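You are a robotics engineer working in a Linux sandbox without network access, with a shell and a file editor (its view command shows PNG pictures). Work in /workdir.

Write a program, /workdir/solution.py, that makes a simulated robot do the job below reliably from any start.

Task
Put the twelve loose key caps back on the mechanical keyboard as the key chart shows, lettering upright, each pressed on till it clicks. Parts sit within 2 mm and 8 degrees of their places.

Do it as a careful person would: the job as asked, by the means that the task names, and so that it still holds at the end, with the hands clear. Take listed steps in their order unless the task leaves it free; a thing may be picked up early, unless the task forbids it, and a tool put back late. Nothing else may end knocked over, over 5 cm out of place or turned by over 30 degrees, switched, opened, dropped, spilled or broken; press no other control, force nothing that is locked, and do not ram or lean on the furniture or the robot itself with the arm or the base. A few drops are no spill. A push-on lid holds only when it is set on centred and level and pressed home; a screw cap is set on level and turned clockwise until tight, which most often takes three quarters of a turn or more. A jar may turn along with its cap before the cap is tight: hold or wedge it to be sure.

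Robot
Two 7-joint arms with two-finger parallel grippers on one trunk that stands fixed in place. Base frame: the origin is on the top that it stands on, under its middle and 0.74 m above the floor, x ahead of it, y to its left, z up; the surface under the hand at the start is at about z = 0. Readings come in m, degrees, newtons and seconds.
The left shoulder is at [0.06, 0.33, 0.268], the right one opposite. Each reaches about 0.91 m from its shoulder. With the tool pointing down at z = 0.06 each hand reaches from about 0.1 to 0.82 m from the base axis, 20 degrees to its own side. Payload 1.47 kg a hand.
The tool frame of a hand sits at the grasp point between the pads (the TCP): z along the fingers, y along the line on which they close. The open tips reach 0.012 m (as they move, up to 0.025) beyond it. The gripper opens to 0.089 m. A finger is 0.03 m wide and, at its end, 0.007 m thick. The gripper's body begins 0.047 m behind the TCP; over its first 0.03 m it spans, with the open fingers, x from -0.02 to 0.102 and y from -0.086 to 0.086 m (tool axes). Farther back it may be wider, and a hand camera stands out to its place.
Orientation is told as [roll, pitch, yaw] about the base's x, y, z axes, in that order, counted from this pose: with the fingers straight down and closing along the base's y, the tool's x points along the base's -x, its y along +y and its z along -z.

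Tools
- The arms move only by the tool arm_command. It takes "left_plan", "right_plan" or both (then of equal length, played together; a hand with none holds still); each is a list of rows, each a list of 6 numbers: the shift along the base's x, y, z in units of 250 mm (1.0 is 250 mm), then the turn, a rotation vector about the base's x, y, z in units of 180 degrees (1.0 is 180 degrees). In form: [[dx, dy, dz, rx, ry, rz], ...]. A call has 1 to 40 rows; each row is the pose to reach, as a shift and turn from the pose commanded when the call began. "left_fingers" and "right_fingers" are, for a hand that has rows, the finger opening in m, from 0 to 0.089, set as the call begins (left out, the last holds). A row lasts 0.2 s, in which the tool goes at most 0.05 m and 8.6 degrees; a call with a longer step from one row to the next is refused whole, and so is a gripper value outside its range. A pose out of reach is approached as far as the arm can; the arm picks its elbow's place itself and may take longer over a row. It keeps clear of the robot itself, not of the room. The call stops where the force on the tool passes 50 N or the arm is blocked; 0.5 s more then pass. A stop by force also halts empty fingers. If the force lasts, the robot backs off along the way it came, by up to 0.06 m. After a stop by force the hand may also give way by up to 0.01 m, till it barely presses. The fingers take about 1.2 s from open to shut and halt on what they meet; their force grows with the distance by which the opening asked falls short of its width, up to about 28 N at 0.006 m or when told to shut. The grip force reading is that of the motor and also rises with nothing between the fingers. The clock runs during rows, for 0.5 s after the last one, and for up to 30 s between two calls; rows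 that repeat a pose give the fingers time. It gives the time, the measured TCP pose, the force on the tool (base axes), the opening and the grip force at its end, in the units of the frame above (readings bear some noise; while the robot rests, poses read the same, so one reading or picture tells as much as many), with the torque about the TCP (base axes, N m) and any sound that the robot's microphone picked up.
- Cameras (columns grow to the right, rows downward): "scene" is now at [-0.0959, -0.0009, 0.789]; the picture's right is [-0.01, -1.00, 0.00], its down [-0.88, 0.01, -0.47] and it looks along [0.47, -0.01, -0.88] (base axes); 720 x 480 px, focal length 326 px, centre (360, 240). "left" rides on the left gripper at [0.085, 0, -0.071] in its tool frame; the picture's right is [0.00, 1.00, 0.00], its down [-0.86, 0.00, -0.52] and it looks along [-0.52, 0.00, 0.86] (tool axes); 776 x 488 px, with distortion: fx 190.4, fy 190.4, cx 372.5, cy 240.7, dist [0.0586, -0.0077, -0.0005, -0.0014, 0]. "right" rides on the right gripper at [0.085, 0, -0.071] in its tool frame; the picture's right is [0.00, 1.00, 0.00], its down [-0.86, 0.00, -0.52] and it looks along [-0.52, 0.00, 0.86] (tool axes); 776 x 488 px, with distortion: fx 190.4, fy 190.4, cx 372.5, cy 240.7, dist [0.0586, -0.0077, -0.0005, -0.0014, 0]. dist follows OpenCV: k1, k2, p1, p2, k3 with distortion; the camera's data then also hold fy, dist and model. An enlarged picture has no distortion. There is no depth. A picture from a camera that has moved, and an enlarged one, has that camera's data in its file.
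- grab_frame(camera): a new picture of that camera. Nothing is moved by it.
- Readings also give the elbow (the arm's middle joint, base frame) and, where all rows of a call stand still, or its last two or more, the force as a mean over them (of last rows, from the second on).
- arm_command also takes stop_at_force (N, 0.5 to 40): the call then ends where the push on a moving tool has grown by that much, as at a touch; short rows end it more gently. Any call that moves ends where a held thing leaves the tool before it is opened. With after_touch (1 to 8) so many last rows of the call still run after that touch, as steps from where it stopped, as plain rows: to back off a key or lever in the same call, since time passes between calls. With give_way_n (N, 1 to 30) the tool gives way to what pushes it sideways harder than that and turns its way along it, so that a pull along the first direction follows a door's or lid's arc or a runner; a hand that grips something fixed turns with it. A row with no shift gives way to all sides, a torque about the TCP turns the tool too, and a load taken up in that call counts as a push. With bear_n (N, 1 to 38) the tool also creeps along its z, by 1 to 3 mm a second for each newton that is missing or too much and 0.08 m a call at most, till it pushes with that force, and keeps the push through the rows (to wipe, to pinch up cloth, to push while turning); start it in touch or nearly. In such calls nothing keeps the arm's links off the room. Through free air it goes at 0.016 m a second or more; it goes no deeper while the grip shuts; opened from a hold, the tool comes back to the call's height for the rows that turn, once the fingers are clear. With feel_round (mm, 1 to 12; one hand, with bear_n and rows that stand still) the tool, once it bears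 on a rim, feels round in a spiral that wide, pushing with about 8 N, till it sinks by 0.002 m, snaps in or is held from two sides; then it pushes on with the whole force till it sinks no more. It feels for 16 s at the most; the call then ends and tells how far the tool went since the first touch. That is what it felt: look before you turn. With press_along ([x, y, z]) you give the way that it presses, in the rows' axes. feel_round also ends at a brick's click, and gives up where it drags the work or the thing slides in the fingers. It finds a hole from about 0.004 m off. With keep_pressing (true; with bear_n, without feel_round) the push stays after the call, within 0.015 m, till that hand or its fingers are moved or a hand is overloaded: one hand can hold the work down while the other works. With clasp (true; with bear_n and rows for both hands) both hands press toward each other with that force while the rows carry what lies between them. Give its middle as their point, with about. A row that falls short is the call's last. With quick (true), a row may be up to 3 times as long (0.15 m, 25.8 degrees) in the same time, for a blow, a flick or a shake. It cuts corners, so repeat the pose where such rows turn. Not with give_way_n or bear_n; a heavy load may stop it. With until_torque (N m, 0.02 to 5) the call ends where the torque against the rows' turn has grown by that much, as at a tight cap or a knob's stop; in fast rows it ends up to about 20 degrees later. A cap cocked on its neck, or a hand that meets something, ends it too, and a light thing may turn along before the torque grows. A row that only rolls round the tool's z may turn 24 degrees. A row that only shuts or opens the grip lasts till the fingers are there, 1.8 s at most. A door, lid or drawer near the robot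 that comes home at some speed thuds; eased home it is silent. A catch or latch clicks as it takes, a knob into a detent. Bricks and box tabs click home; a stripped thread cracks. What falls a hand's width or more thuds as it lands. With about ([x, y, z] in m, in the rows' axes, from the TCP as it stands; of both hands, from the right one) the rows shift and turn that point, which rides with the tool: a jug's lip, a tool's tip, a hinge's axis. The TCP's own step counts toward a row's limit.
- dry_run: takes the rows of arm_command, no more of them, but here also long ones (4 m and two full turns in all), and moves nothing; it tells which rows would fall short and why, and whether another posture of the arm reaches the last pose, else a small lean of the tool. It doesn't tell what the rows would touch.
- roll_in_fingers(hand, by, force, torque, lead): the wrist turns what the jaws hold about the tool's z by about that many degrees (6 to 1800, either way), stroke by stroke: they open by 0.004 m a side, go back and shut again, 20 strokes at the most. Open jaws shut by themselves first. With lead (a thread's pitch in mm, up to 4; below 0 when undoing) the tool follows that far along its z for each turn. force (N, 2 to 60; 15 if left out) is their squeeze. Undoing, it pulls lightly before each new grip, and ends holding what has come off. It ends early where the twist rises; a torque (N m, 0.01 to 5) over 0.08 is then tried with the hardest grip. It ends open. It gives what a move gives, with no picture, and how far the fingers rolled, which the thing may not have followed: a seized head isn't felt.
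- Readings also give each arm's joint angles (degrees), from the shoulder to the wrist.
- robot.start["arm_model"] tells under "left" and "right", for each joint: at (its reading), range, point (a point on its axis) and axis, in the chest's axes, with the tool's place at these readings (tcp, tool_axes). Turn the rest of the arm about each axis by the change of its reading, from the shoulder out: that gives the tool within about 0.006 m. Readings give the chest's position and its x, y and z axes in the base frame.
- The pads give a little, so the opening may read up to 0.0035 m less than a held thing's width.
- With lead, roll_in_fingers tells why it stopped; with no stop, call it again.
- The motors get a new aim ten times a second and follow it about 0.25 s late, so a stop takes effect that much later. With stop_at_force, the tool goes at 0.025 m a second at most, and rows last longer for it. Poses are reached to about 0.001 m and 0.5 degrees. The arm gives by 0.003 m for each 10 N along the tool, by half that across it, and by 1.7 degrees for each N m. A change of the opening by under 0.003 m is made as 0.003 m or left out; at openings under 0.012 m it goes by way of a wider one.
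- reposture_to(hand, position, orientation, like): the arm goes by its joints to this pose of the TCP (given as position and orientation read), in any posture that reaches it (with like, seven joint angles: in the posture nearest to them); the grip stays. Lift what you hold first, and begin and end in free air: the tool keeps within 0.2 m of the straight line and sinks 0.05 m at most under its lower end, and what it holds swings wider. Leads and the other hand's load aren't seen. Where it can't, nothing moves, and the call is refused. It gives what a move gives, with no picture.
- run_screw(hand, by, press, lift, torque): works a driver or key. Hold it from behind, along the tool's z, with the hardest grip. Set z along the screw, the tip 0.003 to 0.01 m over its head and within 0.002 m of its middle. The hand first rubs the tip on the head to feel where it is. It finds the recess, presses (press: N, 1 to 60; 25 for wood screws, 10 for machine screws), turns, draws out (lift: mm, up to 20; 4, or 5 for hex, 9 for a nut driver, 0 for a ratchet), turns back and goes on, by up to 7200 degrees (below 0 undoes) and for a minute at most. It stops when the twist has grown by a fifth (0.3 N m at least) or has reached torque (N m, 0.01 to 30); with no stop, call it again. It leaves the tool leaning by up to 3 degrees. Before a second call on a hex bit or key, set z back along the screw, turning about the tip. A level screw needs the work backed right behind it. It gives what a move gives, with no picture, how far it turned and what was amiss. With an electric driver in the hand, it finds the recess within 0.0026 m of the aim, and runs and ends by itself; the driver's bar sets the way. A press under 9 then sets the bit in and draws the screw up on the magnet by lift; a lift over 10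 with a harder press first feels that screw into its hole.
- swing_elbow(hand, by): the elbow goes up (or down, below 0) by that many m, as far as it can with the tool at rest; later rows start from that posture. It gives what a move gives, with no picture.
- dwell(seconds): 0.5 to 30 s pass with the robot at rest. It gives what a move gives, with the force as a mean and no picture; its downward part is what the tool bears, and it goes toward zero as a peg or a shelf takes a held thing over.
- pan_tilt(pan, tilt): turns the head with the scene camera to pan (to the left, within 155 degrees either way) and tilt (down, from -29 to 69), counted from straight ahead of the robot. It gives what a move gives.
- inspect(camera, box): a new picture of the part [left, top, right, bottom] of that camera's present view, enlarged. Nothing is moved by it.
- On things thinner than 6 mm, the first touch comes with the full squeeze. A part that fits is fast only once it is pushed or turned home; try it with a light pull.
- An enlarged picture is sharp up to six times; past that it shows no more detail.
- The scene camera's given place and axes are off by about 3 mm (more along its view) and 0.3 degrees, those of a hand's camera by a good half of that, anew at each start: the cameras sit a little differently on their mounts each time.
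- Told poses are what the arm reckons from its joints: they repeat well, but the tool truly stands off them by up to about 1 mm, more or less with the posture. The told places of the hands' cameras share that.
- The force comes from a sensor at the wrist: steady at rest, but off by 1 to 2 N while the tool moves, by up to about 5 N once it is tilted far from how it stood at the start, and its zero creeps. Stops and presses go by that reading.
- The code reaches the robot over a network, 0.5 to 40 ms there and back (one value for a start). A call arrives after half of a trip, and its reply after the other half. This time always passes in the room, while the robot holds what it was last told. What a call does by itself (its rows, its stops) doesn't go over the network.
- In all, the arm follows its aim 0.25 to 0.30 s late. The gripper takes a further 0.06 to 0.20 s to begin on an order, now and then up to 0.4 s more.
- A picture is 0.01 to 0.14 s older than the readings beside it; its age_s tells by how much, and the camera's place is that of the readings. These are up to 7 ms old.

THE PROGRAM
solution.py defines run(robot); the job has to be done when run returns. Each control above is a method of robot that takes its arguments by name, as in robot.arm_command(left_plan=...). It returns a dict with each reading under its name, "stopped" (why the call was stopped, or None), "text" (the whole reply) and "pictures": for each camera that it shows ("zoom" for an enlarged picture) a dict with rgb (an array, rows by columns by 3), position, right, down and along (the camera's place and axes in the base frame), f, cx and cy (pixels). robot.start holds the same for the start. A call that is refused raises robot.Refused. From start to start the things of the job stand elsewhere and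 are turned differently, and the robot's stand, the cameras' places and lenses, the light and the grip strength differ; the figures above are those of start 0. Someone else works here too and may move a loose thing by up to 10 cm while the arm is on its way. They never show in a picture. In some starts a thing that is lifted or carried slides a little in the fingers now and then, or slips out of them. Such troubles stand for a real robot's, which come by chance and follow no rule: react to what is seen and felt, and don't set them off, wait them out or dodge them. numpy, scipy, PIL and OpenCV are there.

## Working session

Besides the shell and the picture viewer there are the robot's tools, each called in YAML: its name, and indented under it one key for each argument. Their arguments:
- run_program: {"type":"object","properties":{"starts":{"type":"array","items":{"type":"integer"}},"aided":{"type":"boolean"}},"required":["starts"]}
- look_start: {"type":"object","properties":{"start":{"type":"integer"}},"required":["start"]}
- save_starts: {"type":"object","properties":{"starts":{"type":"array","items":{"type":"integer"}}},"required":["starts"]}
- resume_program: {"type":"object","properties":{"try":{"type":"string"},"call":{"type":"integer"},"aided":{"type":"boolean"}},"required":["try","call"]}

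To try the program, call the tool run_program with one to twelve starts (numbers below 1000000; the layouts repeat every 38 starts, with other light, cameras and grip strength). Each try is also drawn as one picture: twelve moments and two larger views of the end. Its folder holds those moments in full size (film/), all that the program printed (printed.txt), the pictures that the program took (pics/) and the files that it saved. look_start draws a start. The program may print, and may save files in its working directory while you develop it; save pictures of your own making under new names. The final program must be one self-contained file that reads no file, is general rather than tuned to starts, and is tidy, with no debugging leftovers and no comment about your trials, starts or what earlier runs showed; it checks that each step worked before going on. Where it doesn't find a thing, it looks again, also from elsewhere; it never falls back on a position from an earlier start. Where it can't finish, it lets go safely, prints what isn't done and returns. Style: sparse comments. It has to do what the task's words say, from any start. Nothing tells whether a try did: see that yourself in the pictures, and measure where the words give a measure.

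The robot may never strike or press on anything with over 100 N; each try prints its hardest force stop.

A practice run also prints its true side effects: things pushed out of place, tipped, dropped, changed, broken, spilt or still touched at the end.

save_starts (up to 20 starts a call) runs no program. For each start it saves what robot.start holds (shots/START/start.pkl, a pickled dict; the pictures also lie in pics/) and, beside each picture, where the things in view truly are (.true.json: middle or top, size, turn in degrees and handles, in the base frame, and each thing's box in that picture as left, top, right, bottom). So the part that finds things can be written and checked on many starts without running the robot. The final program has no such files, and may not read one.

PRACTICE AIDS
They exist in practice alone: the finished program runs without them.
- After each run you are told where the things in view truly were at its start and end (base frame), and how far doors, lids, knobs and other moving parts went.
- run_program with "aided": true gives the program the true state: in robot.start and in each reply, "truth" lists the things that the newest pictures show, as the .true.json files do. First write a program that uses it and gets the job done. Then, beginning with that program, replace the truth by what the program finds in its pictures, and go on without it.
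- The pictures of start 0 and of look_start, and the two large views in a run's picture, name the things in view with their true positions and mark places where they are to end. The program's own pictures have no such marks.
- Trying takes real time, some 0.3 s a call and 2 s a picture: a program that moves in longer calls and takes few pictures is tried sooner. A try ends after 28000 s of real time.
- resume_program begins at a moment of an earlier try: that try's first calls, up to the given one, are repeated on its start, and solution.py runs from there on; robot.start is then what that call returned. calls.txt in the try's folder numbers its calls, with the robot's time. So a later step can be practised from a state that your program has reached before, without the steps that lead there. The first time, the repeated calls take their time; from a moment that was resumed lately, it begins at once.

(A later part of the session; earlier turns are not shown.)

```bash
cd /workdir && sed -n 290,322p src/p9_job.py && cat src/p8_plan.py && cat src/p1_geom.py
```

```text
            if plans:
                return min(plans, key=lambda plan: plan[0])[1:]
        return None

    # -- picking up and putting down

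    def examine(self, hand, cap):
        """Finds out from just above what lies there, and how; false if nothing does."""
        def legible(reading):
            return reading and (reading.score > 0.88 and reading.lead > 0.02
                                or reading.score > 0.8 and reading.number == cap.number)

        view = self.rig.look_at(hand, cap.pose.world(TOP))
        reading = read_cap(view, cap.pose, 0.009)
        if not legible(reading):
            outline = match_outline(view, cap, 0.022)
            note("  outline", outline.tilt, round(float(outline.score), 2), ((outline.pose.p - cap.pose.p) * 1000).round(1), round(outline.pose.yaw))
            if outline.score < LIKELY:
                return False
            reading = read_cap(view, outline.pose, 0.004)
            if not legible(reading):
                cap.pose, cap.number, cap.tilt, cap.score, reading = outline.pose, None, outline.tilt, 1, None
        if reading:
            note("  examine", f"{reading.number} {reading.score:.3f} {reading.lead:.3f} "
                 f"{((reading.pose.p - cap.pose.p) * 1000).round(1)} {wrap(reading.pose.yaw - cap.pose.yaw):.1f}")
            self.identify(cap, reading, 1)
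        self.caps = [other for other in self.caps if other is cap or norm(other.pose.p - cap.pose.p) > 0.014]
        return True

    def pick(self, cap, grip, visit):
        """Takes the cap if it lies as planned; otherwise it stays, to be planned for anew."""
        rig, hand, expected = self.rig, visit.hand, (cap.number, cap.tilt)
        cap.tries += 1


# ---------------------------------------------------------------- planning

OPEN, RELEASE = 0.03, 0.024
STAND_OFF = 0.04
PARK = np.array([0, -20, 0, 75, 0, 125, 0.0])


@dataclass(eq=False)
class Hold:
    hand: str
    number: int  # None unless the cap is upright and was read
    pose: Pose  # as the cap is to be set down, in the tool's axes
    tries: int = 0
    square: bool = False  # fit to be seated


@dataclass(frozen=True)
class Grip:
    """How the tool stands on a cap: turned to a side, leaning about the closing line, off square, off centre."""
    side: float
    lean: float = 0
    skew: float = 0
    offset: float = 0
    opening: float = OPEN
    flips: bool = False

    def tool(self):
        R = turn("z", self.side + self.skew) @ TOOL_DOWN @ turn("y", self.lean)
        if self.flips:
            return Pose(np.array([-self.offset, 0, 0.0016 + PAD / 2 * abs(R[2, 0])]) - TIP * R[:, 2], R)
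        if not self.lean:
            return Pose(R[:, 0] * self.offset + UP * (GRIP_HEIGHT + TIP), R)
        corner = np.array([-PAD / 2 * np.sign(R[2, 0]), 0, TIP])
        outward = R @ (corner * [1, 0, 0]) * [1, 1, 0]
        along, low = (np.interp(abs(self.lean), [10, 25, 45], values) for values in ([0.014, 0.008, 0.004],
                                                                                    [0.003, 0.002, 0.002]))
        return Pose(outward / norm(outward) * (along + self.offset) + UP * low - R @ corner, R)

    @property
    def cost(self):
        return 3 * abs(self.lean) + 4 * abs(self.skew) + 5000 * (self.opening - OPEN) + 20000 * abs(self.offset)


SIDES = (0, 90, 180, 270)
LEANS = (0, -12, 12, -24, 24, -34, 34, 44, 54, 62)
OTHER_GRIPS = [
    [Grip(side) for side in SIDES],
    [Grip(side, lean, skew, offset, 0.034) for side in SIDES for skew in (0, -15, 15, -30, 30)
     for lean, offset in [(lean, 0) for lean in LEANS] + [(0, -0.01), (0, 0.01)]],
    [Grip(side, lean, skew, offset, opening) for side in SIDES for lean in (-24, -34, 44, 54, 62)
     for skew in (0, -15, 15, -30, 30, 45) for offset in (0, 0.003) for opening in (0.034, 0.05, 0.065, 0.08)],
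]
# Gripped with one of these and let go with the other, a cap is rolled by a quarter turn.
FLIPS = {48: Grip(0, -34, flips=True), -34: Grip(180, 48, flips=True)}


def flip_grips(tilt):
    turns, offset = (SIDES, 0) if tilt == INVERTED else ((0,), 0.004)
    return [Grip(side + 180 * (lean < 0), lean, offset=offset, flips=True) for side in turns for lean in FLIPS]


def fishing_grips(middle, seated):
    """(cost, opening, tool pose) for taking a cap off the keyboard, all in the keyboard's axes."""
    found = []
    for opening, side, lean in itertools.product((0.029, 0.038), range(0, 360, 30), (0, -24, 24, 45)):
        R = turn("z", side) @ TOOL_DOWN @ turn("y", lean)
        swept = grid(span(PAD / 2 + 0.001, 0.002), span(opening / 2 + 0.008, 0.002))
        swept = np.concatenate([swept.reshape(-1, 3)] + [swept[:, [0, -1]].reshape(-1, 3) - UP * up
                                                         for up in np.arange(0.004, 0.025, 0.004)]) @ R.T
        for offset in span(0.012, 0.004):
            tip = middle * [1, 1, 0] + turn("z", side)[:, 0] * offset
            tip[2] = (keyboard_heights(swept + tip, seated) - swept[:, 2]).max() + 0.0015
            across, _, short = (middle - tip) @ R
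            cost = 50000 * max(short + 0.001, 0) + 25000 * max(abs(across) - 0.005, 0) + 2000 * abs(across)
            found.append((cost + 3 * abs(lean) + 100 * (opening < 0.03), opening, Pose(tip - TIP * R[:, 2], R)))
    return sorted(found, key=lambda grip: grip[0])[:80]


@dataclass(eq=False)
class Visit:
    """A way to bring a hand to one of several poses: by a posture that stands off it."""
    hand: str
    index: int
    goal: Pose
    above: Pose
    q: np.ndarray
    cost: float


def standing_off(pose):
    return pose.shifted(-STAND_OFF * pose.R[:, 2])


def onward_cost(pick, index, seats):
    """The cost of going on from a pick to a seat with the grip of this index; seats is None where none is sought."""
    if seats is None:
        return 0
    return min((seat.cost + effort(pick.q, seat.q) for seat in seats if seat.index == index), default=np.inf)


def visits(hand, space, poses, rise=None, thorough=False):
    """The clear postures for going to these poses in a straight line: along the tool, or down by the rise."""
    arm, aboves = space.arm, [pose.shifted(UP * rise) if rise else standing_off(pose) for pose in poses]
    open_ones = np.flatnonzero(space.gripper(poses) > -0.0005) if poses else []
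    if not len(open_ones):
        return []
    swivels, wrists = ((0, -25, 25, -50, 50, -75, 75, -105, 105), (1, -1)) if thorough else ((0, -30, 30), (1,))
    q, index = arm.postures([poses[i] for i in open_ones], swivels, wrists)
    index = open_ones[index]
    if not len(q):
        return []
    high, there = arm.solve(np.array([aboves[i].p for i in index]), np.array([aboves[i].R for i in index]), q, 8)
    least, most = np.minimum(q, high), np.maximum(q, high)
    travel = np.minimum(least - arm.low, arm.high - most).min(1)
    up_there = space.clearances(high)
    clearances = np.minimum(space.clearances(q), up_there)
    goals = np.array([poses[i].p for i in index])
    failed = sum((np.abs(high - visit.q).max(1) < 20) & (norm(goals - visit.goal.p) < 0.012) for visit in space.barred)
    cost = [4000, 9000, 6000] @ np.maximum([[0.012], [0.012], [0.033]] - clearances, 0)
    cost += 120000 * np.maximum(0.006 - up_there[1], 0) + 300 * failed
    cost += 8 * np.maximum(15 - travel, 0) + 10 * np.maximum((most - least).max(1) - 15, 0)
    cost += 15 * np.maximum(36 - least[:, 3], 0) + 3 * np.maximum(20 - np.abs(q[:, 5]), 0)
    cost += 2 * np.maximum(np.abs(q[:, [0, 2, 4]]) - 100, 0).sum(1)
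    good = there & (clearances > [[0.001], [-0.0005], [0.001]]).all(0) & (travel > 3) & (least[:, 3] > 22) & (failed < 3)
    return [Visit(hand, index[i], poses[index[i]], aboves[index[i]], high[i], cost[i]) for i in np.flatnonzero(good)]
"""Puts the twelve loose F-row key caps back on the keyboard."""
import functools
import itertools
from dataclasses import dataclass

import cv2
import numpy as np
from scipy import ndimage
from scipy.optimize import least_squares
from scipy.spatial.transform import Rotation

HANDS = ("left", "right")
OTHER = {"left": "right", "right": "left"}
UP = np.array([0.0, 0.0, 1.0])
TOOL_DOWN = np.diag([-1.0, 1.0, -1.0])
TIP = 0.025  # fingertips beyond the TCP at a cap's width
PAD = 0.03

# Cap axes: x along the lettering, y toward its top, z up, origin in the middle of the rim.
NUMBERS = range(1, 13)
CAP_WIDTH, TOP_WIDTH, CAP_HEIGHT = 0.0181, 0.0136, 0.0116
UPRIGHT, ON_SIDE, INVERTED = 0, 101, 180  # the tilts at which a cap rests
GRIP_HEIGHT = 0.0055  # fingertips above the rim

# Keyboard axes: x along the rows, y toward the F row, origin under its middle.
PITCH = 0.01905
CASE = np.array([0.362, 0.144, 0.019])
KEY_TOP, STEM_TOP, SLIDER_Z, SEAT_Z = 0.036, 0.029, 0.025, 0.0242
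ROW_Y = 0.0541
SLOT_X = (np.array([2.5, 3.5, 4.5, 5.5, 7, 8, 9, 10, 11.5, 12.5, 13.5, 14.5]) - 9.125) * PITCH
CHART = np.array([0.42, 0.143, 0.179])


class Trouble(Exception):
    """A step did not work out."""


class Slip(Trouble):
    """The held cap left the fingers."""


def turn(axis, degrees):
    return Rotation.from_euler(axis, degrees, degrees=True).as_matrix()


def rotvec(R):
    return Rotation.from_matrix(R).as_rotvec(degrees=True)


def angle(R):
    return np.degrees(np.arccos(np.clip((np.trace(R, axis1=-2, axis2=-1) - 1) / 2, -1, 1)))


def wrap(degrees):
    return (degrees + 180) % 360 - 180


def group(number):
    """Which block of four a key of the F row belongs to."""
    return (number - 1) // 4


def norm(v):
    return np.linalg.norm(v, axis=-1)


@dataclass(eq=False)
class Pose:
    p: np.ndarray
    R: np.ndarray

    @staticmethod
    def flat(x, y, yaw, z=0.0):
        return Pose(np.array([x, y, z], float), turn("z", yaw))

    def __mul__(self, other):
        return Pose(self.p + self.R @ other.p, self.R @ other.R)

    def inverse(self):
        return Pose(-self.R.T @ self.p, self.R.T)

    def world(self, points):
        return np.asarray(points) @ self.R.T + self.p

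    def local(self, points):
        return (np.asarray(points) - self.p) @ self.R

    def shifted(self, by):
        return Pose(self.p + by, self.R)

    def near(self, other, distance, degrees):
        return norm(self.p - other.p) < distance and angle(self.R @ other.R.T) < degrees

    @property
    def yaw(self):
        return np.degrees(np.arctan2(self.R[1, 0], self.R[0, 0]))


def box_distance(points, low, high):
    d = np.maximum(np.asarray(low) - points, points - np.asarray(high))
    return norm(np.maximum(d, 0)) + np.minimum(d.max(-1), 0)


def capsule_distance(points, a, b, radius):
    """Distances (..., points, capsules) from points to the capsules' skins."""
    d = b - a
    length2 = np.maximum((d * d).sum(-1), 1e-9)[..., None, :]
    along = points @ np.swapaxes(d, -1, -2) - (a * d).sum(-1)[..., None, :]
    t = np.clip(along / length2, 0, 1)
    far2 = (points ** 2).sum(-1)[..., None] - 2 * points @ np.swapaxes(a, -1, -2) + (a * a).sum(-1)[..., None, :]
    return np.sqrt(np.maximum(far2 + t * (t * length2 - 2 * along), 0)) - radius
```

```bash
cd /workdir && cat src/p2_arm.py
```

```text
# ---------------------------------------------------------------- the robot's body

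# Capsules (link, end, end, radius), from the shoulder, with the right arm stretched upward; the left is its mirror image.
ARM_SHAPE = [
    (0, (0, 0, -0.25), (0, 0, -0.06), 0.047),
    (0, (0, 0, -0.285), (0, 0, -0.285), 0.068),
    (0, (-0.085, -0.015, -0.243), (-0.085, 0.015, -0.243), 0.014),
    (0, (-0.06, -0.015, -0.243), (-0.06, 0.015, -0.243), 0.016),
    (1, (0, -0.012, 0), (0, 0.03, 0), 0.05),
    (2, (0, 0.092, -0.008), (0, 0.092, 0.115), 0.042),
    (2, (0, 0.06, 0.115), (0, 0, 0.115), 0.046),
    (2, (0, 0, 0.115), (0, 0, 0.19), 0.044),
    (3, (0, 0, 0.19), (0.03, 0.03, 0.285), 0.042),
    (3, (0.0525, 0.025, 0.293), (0.0525, -0.04, 0.293), 0.046),
    (4, (0.0525, -0.082, 0.293), (-0.025, -0.082, 0.355), 0.038),
    (4, (-0.025, -0.06, 0.355), (-0.025, 0, 0.355), 0.042),
    (4, (-0.025, 0, 0.355), (-0.025, 0, 0.48), 0.042),
    (5, (-0.025, 0, 0.48), (-0.025, -0.01, 0.52), 0.04),
    (5, (-0.025, -0.035, 0.53), (-0.025, -0.052, 0.635), 0.031),
    (6, (-0.025, 0.008, 0.635), (-0.102, 0.008, 0.635), 0.043),
    (6, (-0.04, 0, 0.65), (-0.101, 0, 0.69), 0.036),
    (6, (-0.101, 0, 0.64), (-0.101, 0, 0.715), 0.038),
]
MAST_SHAPE = [
    ((0, 0, 0), (0, 0, 0.01), 0.055),
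    ((0, 0, 0.04), (0, 0, 0.07), 0.04),
    ((-0.08, -0.013, 0.098), (0.06, -0.013, 0.098), 0.016),
    ((-0.08, 0.013, 0.098), (0.06, 0.013, 0.098), 0.016),
    ((-0.005, 0, 0.11), (-0.135, 0, 0.76), 0.022),
]
HEAD_SHAPE = [((-0.13, -0.04, 0.81), (-0.13, 0.04, 0.81), 0.07)]
# The arm's controller keeps the hands this far from the arms' feet and from the mast.
KEEP_OUT = [((0, 0, 0.035), (0, 0, 0.045), 0.055)] + [
    zone for y in (-0.33, 0.33)
    for zone in (((0.033, y, 0.063), (0.075, y, 0.063), 0.072), ((0.07, y, 0.1), (0.07, y, 0.21), 0.058))]
BEHIND = 0.45  # how far behind the robot an arm may swing
EFFORT = np.array([1.2, 1.2, 1, 1, 0.8, 0.8, 0.35])  # cost of a degree in each joint


def gripper_shape(width):
    """Capsules (end, end, radius) in the tool's axes."""
    half = width / 2
    tip = TIP - 0.055 + np.sqrt(0.055 ** 2 - (half - 0.009) ** 2)
    shape = [
        ((0.005, -0.028, -0.07), (0.005, 0.028, -0.07), 0.025),
        ((0.002, -0.022, -0.098), (0.002, 0.022, -0.098), 0.03),
        ((0, -0.012, -0.127), (0, 0.012, -0.127), 0.036),
        ((-0.011, -0.04, -0.055), (-0.011, 0.04, -0.055), 0.01),
        ((0.021, -0.04, -0.055), (0.021, 0.04, -0.055), 0.01),
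        ((0, -0.045, -0.165), (0, -0.045, -0.165), 0.012),
        ((0.092, 0, -0.082), (0.092, 0, -0.082), 0.022),
        ((0.04, 0, -0.12), (0.075, 0, -0.098), 0.009),
    ]
    for s in (-1, 1):
        knuckle = (0, s * (0.05 + 0.33 * width), -0.045)
        for x, y, z, r in ((0.0125, 0.0035, 0.0035, 0.0035), (0.01, 0.007, 0.018, 0.007),
                           (0.01, 0.007, 0.031, 0.007), (0.008, 0.009, 0.046, 0.01)):
            shape.append(((-x, s * (half + y), tip - z), (x, s * (half + y), tip - z), r))
        shape += [((0, s * (half + 0.02), tip - 0.052), knuckle, 0.007),
                  (knuckle, (0, s * 0.05, -0.066), 0.007),
                  ((-0.045, s * 0.007, -0.091), (-0.045, s * 0.007, -0.107), 0.014)]
    return shape


def stack(shape):
    return [np.array(column, float) for column in zip(*shape)]


def balls_along(a, b, radius):
    """Fills capsules with balls; gives their middles and the capsule of each."""
    counts = np.ceil(norm(b - a) / np.maximum(radius, 0.009)).astype(int) + 1
    return (np.concatenate([np.linspace(*ends) for ends in zip(a, b, counts)]),
            np.repeat(np.arange(len(a)), counts))


class Arm:
    """Kinematics and shape of one arm; joint angles are in degrees, one row per posture."""

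    def __init__(self, model, chest):
        points, axes = np.array(model["point"], float), np.array(model["axis"], float)
        axes /= norm(axes)[:, None]
        tool = Pose(np.array(model["tcp"], float), np.array(model["tool_axes"], float).T)
        for j, at in enumerate(model["at"]):
            R = Rotation.from_rotvec(-at * axes[j], degrees=True).as_matrix()
            back = Pose(points[j] - R @ points[j], R)
            points[j + 1:], axes[j + 1:], tool = back.world(points[j + 1:]), axes[j + 1:] @ R.T, back * tool
        self.points, self.axes = points + chest, axes
        self.tool0 = Pose(tool.p + chest, Rotation.from_matrix(tool.R).as_matrix())
        self.shoulder = self.points[0]
        self.skew = np.array([np.cross(np.eye(3), axis) for axis in axes])
        self.sign = np.where(axes[:, 2] < -0.5, -1.0, 1.0)
        self.low, self.high = np.array(model["range"], float).T
        self.shapes = {}

    def links(self, q):
        q = np.radians(np.atleast_2d(q))[:, :, None, None]
        steps = np.eye(3) + np.sin(q) * self.skew + (1 - np.cos(q)) * (self.skew @ self.skew)
        R, t = np.empty((len(q), 8, 3, 3)), np.zeros((len(q), 8, 3))
        R[:, 0] = np.eye(3)
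        for j in range(7):
            R[:, j + 1] = R[:, j] @ steps[:, j]
            t[:, j + 1] = t[:, j] + (R[:, j] - R[:, j + 1]) @ self.points[j]
        return R, t

    def tools(self, q):
        R, t = self.links(q)
        return R[:, 7] @ self.tool0.p + t[:, 7], R[:, 7] @ self.tool0.R

    def tool(self, q):
        p, R = self.tools(q)
        return Pose(p[0], R[0])

    def solve(self, p, R, q, steps=16, limited=True):
        """Damped least squares from the postures q; gives the results and which of them are there."""
        q = np.array(np.atleast_2d(q), float)
        leeway = np.where(limited, -2, [180, -2] * 3 + [180])
        low, high = self.low - leeway, self.high + leeway
        for _ in range(steps):
            turns, t = self.links(q)
            at, axes_now = turns[:, 7] @ self.tool0.p + t[:, 7], turns[:, 7] @ self.tool0.R
            error = np.hstack([p - at, 0.15 * np.cross(axes_now, R, axis=-2).sum(-1)])
            axes = (turns[:, :7] @ self.axes[..., None])[..., 0]
            pivots = (turns[:, :7] @ self.points[..., None])[..., 0] + t[:, :7]
            J = np.concatenate([np.cross(axes, at[:, None] - pivots), 0.3 * axes], 2)
            J[(q <= low) | (q >= high)] *= 0.05
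            step = np.degrees(J @ np.linalg.solve(J.swapaxes(1, 2) @ J + 1e-4 * np.eye(6), error[..., None]))[..., 0]
            step *= 25 / np.maximum(np.abs(step).max(1, keepdims=True), 25)
            q = np.clip(q + step, low, high)
        return q, (norm(error) < 5e-4) & (angle(axes_now.swapaxes(1, 2) @ R) < 1)

    def postures(self, poses, swivels, wrists):
        """Postures for these tool poses, with the index of the pose that each reaches."""
        index, swivel, wrist = np.array(list(itertools.product(range(len(poses)), swivels, wrists))).T
        p, R = np.array([x.p for x in poses])[index], np.array([x.R for x in poses])[index]
        reach = p - 0.25 * R[:, :, 2] - self.shoulder
        radius = norm(reach[:, :2])
        q = np.zeros((len(p), 7))
        q[:, 0] = wrap(np.degrees(np.arctan2(reach[:, 1], reach[:, 0])) - swivel)
        q[:, 1] = np.interp(radius, [0.2, 0.5, 0.75], [-25, 20, 60])
        q[:, 2] = swivel
        q[:, 3] = np.interp(radius, [0.2, 0.5, 0.75], [175, 120, 50])
        rest = self.links(q * self.sign)[0][:, 4].swapaxes(1, 2) @ R @ self.tool0.R.T
        q[:, 4] = np.degrees(np.arctan2(wrist * rest[:, 1, 2], wrist * rest[:, 0, 2]))
        q[:, 5] = wrist * np.degrees(np.arccos(np.clip(rest[:, 2, 2], -1, 1)))
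        q[:, 6] = np.degrees(np.arctan2(wrist * rest[:, 2, 1], -wrist * rest[:, 2, 0]))
        q = self.solve(p, R, q * self.sign, 6, limited=False)[0]
        q[:, ::2] = wrap(q[:, ::2])
        q, there = self.solve(p, R, np.clip(q, self.low + 3, self.high - 3), 10)
        return q[there], index[there]

    def legs(self, start, goal):
        """Splits a joint move until the tool keeps near a straight line in each part."""
        path = self.tools(np.linspace(start, goal, 11))[0]
        sag = min(path[0, 2], path[-1, 2]) - path[:, 2].min()
        if norm(path - np.linspace(path[0], path[-1], 11)).max() < 0.12 and sag < 0.03:
            return [goal]
        return self.legs(start, (start + goal) / 2) + self.legs((start + goal) / 2, goal)

    def shape(self, width):
        key = round(width, 3)
        if key not in self.shapes:
            link, a, b, radius = stack(ARM_SHAPE)
            hand_a, hand_b, hand_radius = stack(gripper_shape(key))
            link = np.r_[link, [7] * len(hand_a)].astype(int)
            mirror = [1, self.sign[0], 1]
            a = np.r_[a * mirror + self.shoulder, self.tool0.world(hand_a)]
            b = np.r_[b * mirror + self.shoulder, self.tool0.world(hand_b)]
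            radius = np.r_[radius, hand_radius]
            self.shapes[key] = link, a, b, radius, *balls_along(a, b, radius)
        return self.shapes[key]

    @staticmethod
    def carry(frames, link, points):
        R, t = frames
        return np.concatenate([points[link == j] @ R[:, j].swapaxes(1, 2) + t[:, j, None] for j in range(8)], 1)

    def capsules(self, q, width):
        link, a, b, radius, _, _ = self.shape(width)
        frames = self.links(q)
        return self.carry(frames, link, a), self.carry(frames, link, b), radius, link

    def balls(self, q, width):
        link, _, _, radius, middles, owner = self.shape(width)
        return self.carry(self.links(q), link[owner], middles), radius[owner], link[owner]


class Room:
    """What stands on and round the desk."""

    CELL = 0.005
    CORNER = np.array([-0.25, -1.15])
    GRID = (230, 460)
    CLUTTER_HEIGHT = 0.32

    def __init__(self):
        self.desk = self.keyboard = self.chart = self.clutter = None

    def cells(self):
        i, j = np.indices(self.GRID)
        return np.dstack([i * self.CELL + self.CORNER[0], j * self.CELL + self.CORNER[1], np.zeros(self.GRID)])

    def index(self, points):
        ij = np.rint((points[..., :2] - self.CORNER) / self.CELL).astype(int)
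        return np.clip(ij[..., 0], 0, self.GRID[0] - 1), np.clip(ij[..., 1], 0, self.GRID[1] - 1)

    def to_keyboard(self, points):
        local = self.keyboard.local(points)
        half = CASE / 2
        return np.minimum(box_distance(local, [-half[0], -half[1], -1], [half[0], half[1], CASE[2]]),
                          box_distance(local, [-0.174, -0.064, 0], [0.174, 0.064, KEY_TOP]))

    def to_chart(self, points):
        x, y, z = np.moveaxis(np.abs(self.chart.local(points)), -1, 0)
        half, height = CHART[1] / 2, CHART[2]
        face = (y * height + (z - height) * half) / np.hypot(half, height)
        d = np.stack([x - CHART[0] / 2, np.maximum(face, z - height)], -1)
        return norm(np.maximum(d, 0)) + np.minimum(d.max(-1), 0)

    def to_things(self, points):
        d = np.full(points.shape[:-1], 1.0)
        if self.keyboard is not None:
            d = np.minimum(d, self.to_keyboard(points))
        if self.chart is not None:
            d = np.minimum(d, self.to_chart(points) - 0.003)
        return d

    def to_walls(self, points):
        (_, right), (back, left) = self.desk
        return np.minimum(back - points[..., 0], np.minimum(points[..., 1] - right, left - points[..., 1]))

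    def on_desk(self, points, margin=0.012):
        inside = (self.to_walls(points) > margin) & (points[..., 0] > self.desk[0, 0] + margin)
        return inside & (self.to_clutter(points) > margin)

    def to_clutter(self, points):
        if self.clutter is None:
            return np.full(points.shape[:-1], 1.0)
        return np.hypot(self.clutter[self.index(points)], np.maximum(points[..., 2] - self.CLUTTER_HEIGHT, 0))


class Space:
    """Clearances of one arm's postures from the room and from the rest of the robot."""

    def __init__(self, arm, room, width, others, caps=(), laden=False, barred=()):
        self.arm, self.room, self.width, self.laden = arm, room, width, laden
        self.caps, self.barred = np.reshape(caps, (-1, 3)), barred
        a, b, radius, link = arm.capsules(np.zeros(7), width)
        self.fixed = [np.r_[own[link == 0], rest] for own, rest in zip((a[0], b[0], radius), others)]

    def from_room(self, middles, radius, link):
        """Room left by the balls; the fingers may come closer to things than the arm may."""
        finger = radius < 0.0075
        spare = np.where(link < 7, 0.015, np.where(finger, 0.0, 0.003))
        d = np.minimum(self.room.to_things(middles) - spare, self.room.to_walls(middles) - 0.005)
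        d = np.minimum(d, np.where(link > 2, self.room.to_clutter(middles) - 0.005, 1))
        d = np.minimum(d, middles[..., 2] + np.where(finger, 0.008, -spare))
        d = np.minimum(d, middles[..., 0] + BEHIND)
        low = middles[..., 2] - radius < 0.05
        if len(self.caps) and low.any():
            d[low] = np.minimum(d[low], norm(middles[low][:, None] - self.caps).min(1) - 0.012)
        return (d - radius).min(-1)

    def from_body(self, middles, radius, moving=True):
        d = capsule_distance(middles, *self.fixed).min(2) - np.where(radius < 0.0075, 0.002, 0.01)
        if moving:
            d = np.minimum(d, capsule_distance(middles, *stack(KEEP_OUT)).min(2))
        return (d - radius).min(1)

    def gripper(self, poses):
        """The least clearance of the bare gripper at these poses, while its fingers shut."""
        least = np.full(len(poses), np.inf)
        for width in np.arange(self.width, CAP_WIDTH, -0.018):
            a, b, radius = stack(gripper_shape(width) + [((0, 0, -0.16), (0, 0, -0.24), 0.038)])
            middles, owner = balls_along(a, b, radius)
            middles, radius = np.array([pose.world(middles) for pose in poses]), radius[owner]
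            least = np.min([least, self.from_room(middles, radius, np.full(len(radius), 7)),
                            self.from_body(middles, radius, width == self.width)], 0)
        return least

    def clearances(self, q):
        """Clearances of these postures: from the room, of the gripper from the body, of the arm from the robot."""
        middles, radius, link = self.arm.balls(q, self.width)
        room = self.from_room(middles[:, link > 1], radius[link > 1], link[link > 1])
        if self.laden:
            p, R = self.arm.tools(q)
            room = np.minimum(room, self.from_room((p + TIP * R[:, :, 2])[:, None], np.array([0.011]), np.array([7])))
        wrist, upper = (link == 5) | (link == 6), (link > 1) & (link < 5)
        others = [column[4:] for column in self.fixed]
        arm = np.minimum(self.from_body(middles[:, wrist], radius[wrist]),
                         (capsule_distance(middles[:, upper], *others).min(2) - radius[upper]).min(1) - 0.01)
        a, b, thick, part = self.arm.capsules(q, self.width)
        for moving, met in ((link > 4, (part == 1) | (part == 2)), (link == 7, (part == 3) | (part == 4))):
            d = capsule_distance(middles[:, moving], a[:, met], b[:, met], thick[met]).min(2)
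            arm = np.minimum(arm, (d - radius[moving]).min(1) - 0.012)
        return np.array([room, self.from_body(middles[:, link == 7], radius[link == 7]), arm])

    def route(self, start, goal):
        """Postures that lead from start to goal in straight, clear joint moves."""
        wanted, ends = 0.018, np.array([start, goal])
        tight = np.minimum(self.clearances(ends) - 0.002, wanted)
        end_tools = self.arm.tools(ends)[0]

        def clear(q):
            off = norm(self.arm.tools(q)[0][:, None] - end_tools) + 0.001 * np.abs(q[:, None] - ends).max(2)
            needed = np.minimum((tight[:, None] + 0.1 * np.maximum(off - 0.02, 0)).min(2), wanted)
            return (self.clearances(q) >= needed).all(0)

        def advance(a, b):
            """How far the straight move from a to b is clear."""
            line = np.linspace(a, b, int(np.ceil(np.abs(b - a) @ [.4, .4, .25, .25, .1, .1, .1] / 1.2)) + 2)
            for i in range(1, len(line), 12):
                blocked = ~clear(line[i:i + 12])
                if blocked.any():
                    return line[max(i + blocked.argmax() - 2, 0)]
            return b

        path = self.explore(start, goal, advance)
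        return path and shorten(path, lambda a, b: advance(a, b) is b)[1:]

    def explore(self, start, goal, advance):
        """Grows a tree of clear moves from each end till the two meet."""
        rng, trees = np.random.default_rng(), ([[start]], [[goal]])

        def grow(tree, target):
            branch = tree[effort(np.array([branch[-1] for branch in tree]), target).argmin()]
            tip = advance(branch[-1], target)
            if tip is target or effort(tip, branch[-1]) > 2:
                tree.append(branch + [tip])
                return tree[-1]
            return None

        target = start
        for count in range(1200):
            first, second = trees[::(-1) ** count]
            if (branch := grow(first, target)) and (other := grow(second, branch[-1])) and other[-1] is branch[-1]:
                return (branch + other[-2::-1])[::(-1) ** count]
            near = second[rng.integers(len(second))][-1] if rng.random() < 0.5 else start + rng.random() * (goal - start)
            target = self.stray(near, min(10 + count / 4, 50), rng)
        return None

    def stray(self, q, scatter, rng):
        """A posture near q, more likely a higher one."""
        if rng.random() < 0.5:
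            q = q + rng.normal(0, scatter, 7) - [0, scatter / 2, 0, scatter / 2, 0, 0, 0]
        else:
            tool = self.arm.tool(q)
            away = rng.normal(0, scatter / 500, 3) + (UP - rng.random() * tool.R[:, 2]) * rng.uniform(0, scatter / 100)
            q = self.arm.solve(tool.p + away, tool.R, q, 6)[0][0]
        return np.clip(q, self.arm.low + 4, self.arm.high - 4)


def effort(a, b):
    return norm((a - b) * EFFORT)


def shorten(path, joined):
    """Cuts corners off a path, where that saves more than a stop costs."""
    rng = np.random.default_rng(0)

    def length(points):
        return (effort(np.array(points[1:]), points[:-1]) + 25).sum()

    for _ in range(80 * (len(path) > 2)):
        cuts = np.sort(rng.uniform(-0.5, len(path) - 0.5, 2).clip(0, len(path) - 1))
        cuts = np.where(rng.random(2) < 0.5, np.rint(cuts), cuts)
        a, b = (np.array([np.interp(cut, range(len(path)), joint) for joint in np.transpose(path)]) for cut in cuts)
        shorter = path[:int(np.ceil(cuts[0]))] + [a, b] + path[int(cuts[1]) + 1:]
        if length(shorter) < length(path) - 1 and joined(a, b):
            path = shorter
    return path
```

```bash
cd /workdir && cat src/p3_rig.py && cat dev/x5.py && cat dev/build.py && cat dev/sum.py dev/tr.py
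```

```text
# ---------------------------------------------------------------- the robot's controls

class View:
    """A picture together with its camera."""

    def __init__(self, picture):
        self.rgb = np.ascontiguousarray(picture["rgb"], np.uint8)
        R = Rotation.from_matrix(np.c_[picture["right"], picture["down"], picture["along"]]).as_matrix()
        self.eye = Pose(np.array(picture["position"], float), R)
        self.focal = np.array([picture["f"], picture.get("fy", picture["f"])])
        self.centre = np.array([picture["cx"], picture["cy"]]) - 0.5
        self.lens = picture.get("dist", np.zeros(5))
        self.size = np.array(self.rgb.shape[1::-1])

    def project(self, points):
        local = self.eye.local(points)
        x, y = np.moveaxis(local[..., :2] / np.maximum(local[..., 2:], 1e-4), -1, 0)
        k1, k2, p1, p2, _ = self.lens
        r2 = np.minimum(x * x + y * y, 5.5)
        bend = 1 + k1 * r2 + k2 * r2 * r2
        bent = np.stack([x * (bend + 2 * p1 * y) + p2 * (r2 + 2 * x * x),
                         y * (bend + 2 * p2 * x) + p1 * (r2 + 2 * y * y)], -1)
        return np.where(local[..., 2:] > 1e-3, bent * self.focal + self.centre, -1e4)

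    def shows(self, points, border=2):
        pixels = self.project(points)
        return ((pixels >= border) & (pixels <= self.size - 1 - border)).all(-1)

    def sample(self, points, image=None):
        """The picture's values at a grid of points."""
        pixels = np.clip(self.project(points), -1e4, 1e4).astype(np.float32)
        return cv2.remap(self.rgb if image is None else image, pixels[..., 0], pixels[..., 1], cv2.INTER_LINEAR,
                         borderMode=cv2.BORDER_REPLICATE)

    def gray(self):
        return self.rgb.mean(2, dtype=np.float32)

    def shade(self, points):
        pixels = np.moveaxis(self.project(points)[..., ::-1], -1, 0)
        return ndimage.map_coordinates(self.gray, pixels, float, order=1, mode="nearest")

    def grain(self, points):
        """The width of a pixel at these points."""
        return self.eye.local(points)[..., 2] / self.focal[0]

    def rays(self, pixels):
        """Directions of these pixels of an enlarged picture."""
        flat = (np.asarray(pixels) - self.centre) / self.focal
        return np.concatenate([flat, np.ones_like(flat[..., :1])], -1) @ self.eye.R.T

    def on_level(self, pixels, z):
        rays = self.rays(pixels)
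        return self.eye.p + rays * (z - self.eye.p[2]) / np.minimum(rays[..., 2:], -1e-6)


class Rig:
    """The robot's controls, in terms of poses."""

    def __init__(self, robot):
        self.robot, self.state = robot, robot.start
        chest = np.array(robot.start["chest position"])
        self.arms = {hand: Arm(robot.start["arm_model"][hand], chest) for hand in HANDS}
        self.aim = {hand: self.pose(hand) for hand in HANDS}
        self.plain = {name: View(picture) for name, picture in robot.start["pictures"].items()}
        self.mounts = {hand: self.pose(hand).inverse() * self.plain[hand].eye for hand in HANDS}

    def pose(self, hand):
        R = Rotation.from_euler("xyz", self.state[hand + "_orientation"], degrees=True).as_matrix()
        return Pose(np.array(self.state[hand + "_position"], float), R @ TOOL_DOWN)

    def joints(self, hand):
        return np.array(self.state[hand + "_joint angles"], float)

    def width(self, hand):
        return self.state[hand + "_width"]

    def force(self, hand):
        return np.array(self.state[hand + "_force"], float)

    def body(self, other, q):
        """Capsules of the mast and of the other arm in this posture."""
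        a, b, radius, _ = self.arms[other].capsules(q, self.width(other))
        return [np.r_[x, y] for x, y in zip((a[0], b[0], radius), stack(MAST_SHAPE + HEAD_SHAPE))]

    def balls(self):
        """The whole robot as balls: middles and radii."""
        a, b, radius = stack(MAST_SHAPE)
        middles, owner = balls_along(a, b, radius)
        parts = [(middles, radius[owner])]
        for hand in HANDS:
            middles, radius, _ = self.arms[hand].balls(self.joints(hand), self.width(hand))
            parts.append((middles[0], radius))
        return [np.concatenate(column) for column in zip(*parts)]

    def move(self, hand, goal, step=0.03, rest=0, fingers=None, **options):
        """Moves the tool in a straight line; tells why it stopped short, if it did."""
        aim = self.aim[hand]
        shift, swing = goal.p - aim.p, rotvec(goal.R @ aim.R.T)
        count = int(np.clip(np.ceil(max(norm(shift) / step, norm(swing) / 7)), 1, 40 - rest))
        rows = np.minimum(np.arange(1, count + rest + 1) / count, 1)[:, None] * np.r_[shift / 0.25, swing / 180]
        if fingers is not None:
            options[hand + "_fingers"] = fingers
        self.state = self.robot.arm_command(**{hand + "_plan": rows.tolist()}, **options)
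        stopped, missed = self.state["stopped"], norm(self.pose(hand).p - goal.p)
        if not stopped and missed > (0.002 if "out of reach" in self.state["text"] else 0.015):
            stopped = f"the {hand} hand falls short"
        self.aim[hand] = self.pose(hand) if stopped else goal
        return stopped

    def reaches(self, hand, goal):
        aim = self.aim[hand]
        row = np.r_[(goal.p - aim.p) / 0.25, rotvec(goal.R @ aim.R.T) / 180]
        return "would fall short" not in self.robot.dry_run(**{hand + "_plan": [row.tolist()]})["text"]

    def shift(self, hand, by, **options):
        return self.move(hand, self.aim[hand].shifted(by), **options)

    def grip(self, hand, width):
        self.move(hand, self.aim[hand], rest=2 + int(abs(width - self.width(hand)) / 0.013), fingers=width)

    def settle(self, hand, goal, within=0.0002):
        """Takes out what is left of the tool's error after a move."""
        for _ in range(3):
            now, aim = self.pose(hand), self.aim[hand]
            if now.near(goal, within, 0.6):
                break
            corrected = Pose(aim.p + goal.p - now.p, goal.R @ now.R.T @ aim.R)
            if norm(corrected.p - goal.p) > 0.004:
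                return f"the {hand} hand does not get there"
            if stopped := self.move(hand, corrected, rest=1):
                return stopped
        return None

    def reposture(self, hand, q, goal=None, splits=2):
        """Moves the arm by its joints, in halves where the whole move is refused."""
        goal = goal or self.arms[hand].tool(q)
        orientation = Rotation.from_matrix(goal.R @ TOOL_DOWN).as_euler("xyz", degrees=True)
        try:
            self.state = self.robot.reposture_to(hand=hand, position=goal.p.tolist(),
                                                 orientation=orientation.tolist(), like=q.tolist())
        except self.robot.Refused:
            if not splits:
                return f"the {hand} arm finds no way"
            return (self.reposture(hand, (self.joints(hand) + q) / 2, None, splits - 1)
                    or self.reposture(hand, q, goal, splits - 1))
        self.aim[hand] = self.pose(hand) if self.state["stopped"] else goal
        return self.state["stopped"]

    def turn_head(self, pan, tilt):
        self.state = self.robot.pan_tilt(pan=float(pan), tilt=float(tilt))
        self.plain["scene"] = self.look("scene")

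    def camera(self, name):
        """The plain view's camera as it stands now."""
        if name in HANDS:
            self.plain[name].eye = self.pose(name) * self.mounts[name]
        return self.plain[name]

    def placed(self, name, view):
        if name in HANDS:
            view.eye.p = self.pose(name).world(self.mounts[name].p)
        return view

    def look(self, name):
        return self.placed(name, View(self.robot.grab_frame(camera=name)["pictures"][name]))

    def look_at(self, name, points):
        """An enlarged picture that holds these points."""
        camera = self.camera(name)
        pixels = camera.project(np.reshape(points, (-1, 3)))
        low, high = pixels.min(0), pixels.max(0)
        half = camera.size / 2 * np.clip(((high - low + 8) / camera.size).max(), 1 / 6, 1)
        middle = np.clip((low + high) / 2, half, camera.size - half)
        box = np.rint(np.r_[middle - half, middle + half]).astype(int).tolist()
        return self.placed(name, View(self.robot.inspect(camera=name, box=box)["pictures"]["zoom"]))
def experiment(job):
    rig = job.rig
    rng = np.random.default_rng(int(abs(rig.joints("left")).sum() * 10 + rig.plain["scene"].rgb.sum()) % 100000)
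    dropped, carry = {}, Job.carry
    MODES = globals().get("DROP_MODES", ["slot", "keys", "desk", "slot", "behind"])

    def dropping(self):
        hold = self.held
        if not hold.square or dropped.get(hold.number, 0) >= 1 or rng.random() < 0.25:
            return carry(self)
        hand, kb, mode = hold.hand, self.room.keyboard, MODES[rng.integers(len(MODES))]
        seats = self.seats(hand, hold.number, [hold.pose.inverse()])
        if not seats:
            return carry(self)
        dropped[hold.number] = dropped.get(hold.number, 0) + 1
        if mode == "desk":
            self.check(rig.shift(hand, UP * rng.uniform(0, 0.06)))
            by = np.r_[rng.normal(0, 0.01, 2), 0.03]
        else:
            self.approach(self.nearest(seats))
            if mode == "keys":
                self.check(rig.shift(hand, kb.R @ [rng.uniform(-0.03, 0.03), -rng.uniform(0.02, 0.09), rng.uniform(0, 0.04)]))
            if mode == "behind":
                self.check(rig.shift(hand, kb.R @ [rng.uniform(-0.01, 0.01), rng.uniform(0.012, 0.03), 0.01]))
            if mode == "low":
                self.look_at_row(hand, hold.number)
                home = slot_pose(self.room.keyboard, hold.number) * hold.pose.inverse()
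                self.check(rig.move(hand, home.shifted(UP * rng.uniform(0.007, 0.02)), step=0.01))
            by = np.r_[rng.normal(0, 0.012, 2), 0.01] * (mode != "low")
        note("INJECT", mode, hold.number, kb.local(rig.pose(hand).p))
        aim = rig.aim[hand]
        rig.move(hand, Pose(aim.p + by, Rotation.from_rotvec(rng.normal(0, 5, 3) * (mode != "low"), degrees=True).as_matrix() @ aim.R), step=0.008, rest=2, fingers=0.03)
        rig.shift(hand, UP * 0.03, fingers=0.0, rest=4)
        self.check(None)

    Job.carry = dropping
    job.run()
# build.py [exp=file] [resume=RUN:CALL] [final]
import sys,glob,re,pickle,zlib,base64,ast
a=dict(x.split('=') if '=' in x else (x,1) for x in sys.argv[1:])
s=''.join(open(p).read() for p in sorted(glob.glob('/workdir/src/p?_*.py')))
if 'final' in a:
    t=ast.parse(s); L=s.split('\n')
    for n in ast.walk(t):
        if isinstance(n,ast.Expr) and isinstance(n.value,ast.Call) and getattr(n.value.func,'id','')=='note':
            for i in range(n.lineno-1,n.end_lineno): L[i]=None
    s='\n'.join(l for l in L if l is not None)
else:
    s=s.replace('print(trouble)','print("TROUBLE", str(trouble)[:80]); note("TROUBLE", trouble)')
    s+=open('/workdir/dev/harness.py').read()
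    if 'exp' in a: s+='\n\n'+open('/workdir/dev/'+a['exp']).read()
    if 'resume' in a:
        run,call=a['resume'].split(':'); f=open(glob.glob(f'/workdir/runs/{run}/states.pkl')[0],'rb'); got=None
        try:
            while True:
                z=pickle.load(f)
                if pickle.loads(zlib.decompress(z))[0]==int(call): got=z
        except EOFError: pass
        s=s.replace('RESUME = None',f'RESUME = {base64.b64encode(got)!r}')
ast.parse(s); open('/workdir/solution.py','w').write(s); print(s.count('\n'),'lines')
# condensed notes of a run: only what concerns troubles
import sys,re,glob
for run in sys.argv[1:]:
    print('==',run); odd=False
    for l in open(glob.glob(f'/workdir/runs/{run}/notes.txt')[0]):
        l=l.rstrip()
        if re.match(r'F\d',l): odd=False
        if re.match(r'FNone|fish',l): odd=True
        if re.match(r'INJECT|TROUBLE|fish|lookout|  stray|  outline|  DROP|  sees',l) and 'slipped' not in l or odd and re.match(r'  gripped|  put down|  on slot|  examine',l) or re.match(r'  seat.*False',l): print(re.sub(r'\s+',' ',l)[:125])
exec(open('/workdir/dev/load.py').read())
run=sys.argv[1]; T=records(run,'truth'); S=records(run,'states'); last=None; kb=S[-1][1].room.keyboard
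for c,cam,t in T:
    th=t['things'] if isinstance(t,dict) else t
    L=sorted(((kb.local(x['centre'])*1000).round().astype(int).tolist(),x['yaw'],x['tilt']) for x in th if x['name']=='key cap' and x['centre'][2]>.0105)
    L=[l for l in L if not (abs(l[0][1]-54)<3 and l[2]<3 and l[0][2]<31)]
    if cam=='right' and L!=last: print(c,L); last=L
```

```bash
cd /workdir && ls runs | tail -5 && python3 dev/sum.py 037_start29 | head -70; python3 dev/tr.py 037_start29 | head -20; grep -n "^KEYS" -A14 src/*.py; cat dev/harness.py
```

```text
035_start17
036_start29
036_start37
037_start29
037_start33
== 037_start29
INJECT desk 2 [-0.2458 0.1228 0.0758]
 DROP at [ 0.3588 -0.096 0.1362] None None
 stray None ['scene', 'left', 'right']
 outline 180 0.77 [-1.4 -6.2 -0. ] -5
 outline 180 0.84 [0.2 0.9 0. ] -5
 gripped 0.018 27.7 [-0.1 0. -0. ] False
 put down [ 0.32 -0.1 0. ] 0.0 [-0. 0.4 -1.3]
 outline 101 0.8 [1.4 0.1 0. ] 0
 outline 101 0.84 [-0.7 -0.6 0. ] 0
 gripped 0.018 28.0 [ 0.4 -0.2 -0.1] False
 put down [ 0.38 -0.1 0. ] 30.0 [-0.3 -0. -1.5]
INJECT slot 1 [-0.1264 0.0538 0.0947]
 DROP at [ 0.2584 -0.2249 0.1347] None None
 stray [-0.095 0.044 0.03 ] ['scene', 'left', 'right']
fish [-0.095 0.044 0.03 ] left 0.038 [-0.095 0.052 0.0555] [ -0. -0. -90.] 166 166
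 on slot None
 gripped 0.0 21.9 [-0.6 -1.7 4.3] False
TROUBLE no cap is between the fingers
 stray [-0.099 0.041 0.03 ] ['scene', 'left', 'right']
fish [-0.099 0.041 0.03 ] left 0.038 [-0.099 0.049 0.0555] [ 0. 0. 90.] 166 166
 gripped 0.0 23.0 [ 0.4 0.2 -0.2] False
TROUBLE no cap is between the fingers
 stray [-0.097 0.041 0.027] ['scene', 'left', 'right']
fish [-0.097 0.041 0.027] left 0.038 [-0.097 0.049 0.0555] [ -0. -0. -90.] 316 316
 on slot None
 gripped 0.0 22.5 [-0.6 -0.2 -0.7] False
TROUBLE no cap is between the fingers
 stray [-0.098 0.04 0.03 ] ['scene', 'left', 'right']
fish [-0.098 0.04 0.03 ] left 0.038 [-0.098 0.052 0.0555] [ 0. 0. 90.] 274 274
 gripped 0.0 22.0 [ 0.5 -0.1 1.1] False
TROUBLE no cap is between the fingers
 stray [-0.098 0.041 0.027] ['scene', 'left', 'right']
fish [-0.098 0.041 0.027] left 0.038 [-0.098 0.049 0.0555] [ -0. -0. -90.] 316 316
 on slot None
 gripped 0.0 22.6 [-0.3 -0.5 -0.7] False
TROUBLE no cap is between the fingers
 stray [-0.099 0.04 0.03 ] ['scene', 'left', 'right']
fish [-0.099 0.04 0.03 ] left 0.038 [-0.099 0.052 0.0555] [ 0. 0. 90.] 274 274
 gripped 0.0 22.9 [-0.1 0.3 -0.3] False
TROUBLE no cap is between the fingers
INJECT desk 12 [0.2211 0.0097 0.1172]
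 DROP at [ 0.2341 -0.5665 0.1765] None None
 stray [-0.099 0.04 0.03 ] ['scene', 'left', 'right']
fish [-0.099 0.04 0.03 ] right 0.038 [-0.099 0.052 0.0555] [ -0. -0. -90.] 274 331
 on slot None
 gripped 0.0 22.4 [-0.2 0.1 0.1] False
TROUBLE no cap is between the fingers
 stray [-0.098 0.041 0.03 ] ['scene', 'left', 'right']
fish [-0.098 0.041 0.03 ] right 0.038 [-0.098 0.049 0.0555] [ -0. -0. -90.] 166 237
 gripped 0.0 23.1 [-0.1 0.2 0.7] False
TROUBLE no cap is between the fingers
 stray [-0.097 0.041 0.027] ['scene', 'left', 'right']
fish [-0.097 0.041 0.027] right 0.038 [-0.097 0.049 0.0555] [ -0. -0. -90.] 316 380
 on slot None
 gripped 0.0 22.5 [-0.6 0.7 0.5] False
TROUBLE no cap is between the fingers
 stray [-0.1 0.041 0.024] ['scene', 'left', 'right']
fish [-0.1 0.041 0.024] right 0.038 [-0.1 0.049 0.0555] [ 0. 0. 90.] 466 532
 gripped 0.0 22.6 [ 0.2 -0.3 0.3] False
TROUBLE no cap is between the fingers
 stray [-0.097 0.042 0.027] ['scene', 'left', 'right']
fish [-0.097 0.042 0.027] right 0.038 [-0.097 0.05 0.0555] [ 0. 0. 90.] 316 390
 on slot None
 gripped 0.0 22.3 [0.2 0.3 0.1] False
TROUBLE no cap is between the fingers
 stray [-0.097 0.041 0.027] ['scene', 'left', 'right']
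fish [-0.097 0.041 0.027] left 0.038 [-0.097 0.0428 0.0558] [ 19. -19. 89.] 386 493
 gripped 0.018 28.2 [ 0.3 0.2 -0.3] False
 put down [ 0.32 -0.1 0. ] 60.0 [-0. -0.1 1.3]
13 []
134 [([-96, 43, 28], 44.0, 153)]
166 [([-99, 41, 28], 15.0, 152)]
653 [([-22, 54, 31], -90.0, 0), ([101, 54, 31], -90.0, 0), ([126, -30, 25], 86.0, 180)]
1040 [([-89, 54, 31], -91.0, 0), ([-22, 54, 31], -90.0, 0), ([101, 54, 31], -90.0, 0), ([126, -30, 25], 86.0, 180)]
1243 [([-89, 54, 31], -91.0, 0), ([-22, 54, 31], -90.0, 0), ([-3, 54, 31], -90.0, 0), ([101, 54, 31], -90.0, 0), ([126, -30, 25], 86.0, 180)]
src/p5_survey.py:6:KEYS = [(y, 0, 15, 0.6) for y in (1.2, 0.2, -0.8, -1.8, -2.8)] + [
src/p5_survey.py-7-    (1.2, 0, 13, 1), (0.2, 1.5, 13.5, 1), (-0.8, 1.75, 12.75, 1), (-1.8, 2.25, 12.25, 1), (-2.8, 3.75, 10, 1),
src/p5_survey.py-8-    (2.8, 0, 1, 1), (-1.8, 16.25, 17.25, 1)] + [(y, 15.25, 18.25, 1) for y in (2.8, 1.2, 0.2, -2.8)]
src/p5_survey.py-9-
src/p5_survey.py-10-
src/p5_survey.py-11-def blueness(view):
src/p5_survey.py-12-    rgb = cv2.GaussianBlur(view.rgb.astype(np.float32), (0, 0), 0.7) + 4
src/p5_survey.py-13-    return np.log(rgb[..., 2] / rgb[..., 0])
src/p5_survey.py-14-
src/p5_survey.py-15-
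src/p5_survey.py-16-def desk_tint(view):
src/p5_survey.py-17-    points = grid(span(0.3, 0.01) + 0.3, span(0.55, 0.01))
src/p5_survey.py-18-    values = view.sample(points, blueness(view))[view.shows(points)]
src/p5_survey.py-19-    return np.median(values[np.abs(values - np.percentile(values, 85)) < 0.1])
src/p5_survey.py-20-


# ======== practice harness
import pickle, base64, zlib, time
np.set_printoptions(precision=4, suppress=True, linewidth=250)
CALLS = [0]; SERIAL = [0]


def note(*words):
    with open("notes.txt", "a") as f:
        print(*[np.round(w, 4) if isinstance(w, (float, np.ndarray)) else w for w in words], file=f)


class Counting:
    def __init__(self, robot):
        self._r, self.start, self.Refused = robot, robot.start, robot.Refused

    def __getattr__(self, name):
        f = getattr(self._r, name)

        def call(**k):
            r = f(**k)
            CALLS[0] += 1
            if name in ("arm_command", "reposture_to"):
                h = k.get("hand") or ("left" if "left_plan" in k else "right")
                with open("moves.txt", "a") as log:
                    print(CALLS[0], r["t"], name[:3], h[0], (np.array(k[h + "_plan"][-1][:3]) * 250).round(1) if name == "arm_command" else "", "at", np.array(r[h + "_position"]),
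                          np.array(r[h + "_orientation"]), "F", np.array(r[h + "_force"]), "w", r[h + "_width"], np.round(r[h + "_joint angles"]).astype(int), r.get("heard") or "", (r["stopped"] or "")[:200], file=log)
            if name == "grab_frame" and r.get("truth"):
                dump("truth.pkl", (CALLS[0], k["camera"], r["truth"]))
            return r
        return call


def freeze(x, memo):
    if type(x).__name__ in globals() and type(x) is globals()[type(x).__name__] and hasattr(x, "__dict__") and not isinstance(x, dict):
        if id(x) not in memo:
            memo[id(x)] = d = {"__class__": type(x).__name__}
            d.update({k: freeze(v, memo) for k, v in x.__dict__.items() if k not in ("robot", "gray", "shapes") and not (k == "rgb" and not KEEP_RGB[0])})
        return memo[id(x)]
    if type(x) is dict:
        return {k: freeze(v, memo) for k, v in x.items() if k not in ("pictures", "truth")}
    if type(x) in (list, tuple):
        return type(x)(freeze(v, memo) for v in x)
    return x


def thaw(x, memo):
    if type(x) is dict and "__class__" in x:
        if id(x) not in memo:
            memo[id(x)] = o = object.__new__(globals()[x["__class__"]])
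            o.__dict__.update({k: thaw(v, memo) for k, v in x.items() if k != "__class__"})
            if x["__class__"] == "Arm":
                o.shapes = {}
        return memo[id(x)]
    if type(x) is dict:
        return {k: thaw(v, memo) for k, v in x.items()}
    if type(x) in (list, tuple):
        return type(x)(thaw(v, memo) for v in x)
    return x


KEEP_RGB = [False]


def dump(name, x, rgb=False):
    KEEP_RGB[0] = rgb
    with open(name, "ab") as f:
        pickle.dump(zlib.compress(pickle.dumps(freeze(x, {})), 1), f)


_placed, _read_cap, _step, _reposture, _back_off = Rig.placed, read_cap, Job.step, Rig.reposture, Job.back_off


def placed(self, name, view):
    SERIAL[0] += 1
    view.serial, view.call, view.name = SERIAL[0], CALLS[0], name
    view = _placed(self, name, view)
    dump("views.pkl", view)
    return view


def read_cap(view, guess, reach=0.005):
    r = _read_cap(view, guess, reach)
    dump("reads.pkl", (view, guess, reach, r))
    return r


def step(self):
    note("@", CALLS[0], "t", self.rig.state["t"])
    dump("states.pkl", (CALLS[0], self))
    return _step(self)


def back_off(self):
    note("@", CALLS[0], "t", self.rig.state["t"], "back off")
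    dump("states.pkl", (CALLS[0], self))
    return _back_off(self)


def reposture(self, hand, q, goal=None, splits=2):
    if splits < 2:
        note("  SPLIT @", CALLS[0], splits, hand, self.joints(hand).round().tolist(), q.round().tolist())
    return _reposture(self, hand, q, goal, splits)


Rig.placed, Job.step, Rig.reposture, Job.back_off = placed, step, reposture, back_off
RESUME = None


def run(robot):
    robot = Counting(robot)
    if RESUME:
        CALLS[0], job = thaw(pickle.loads(zlib.decompress(base64.b64decode(RESUME))), {})
        job.rig.robot = robot
        Job.begin = lambda self: None
    else:
        job = Job(robot)
    (experiment if "experiment" in globals() else Job.run)(job)
```

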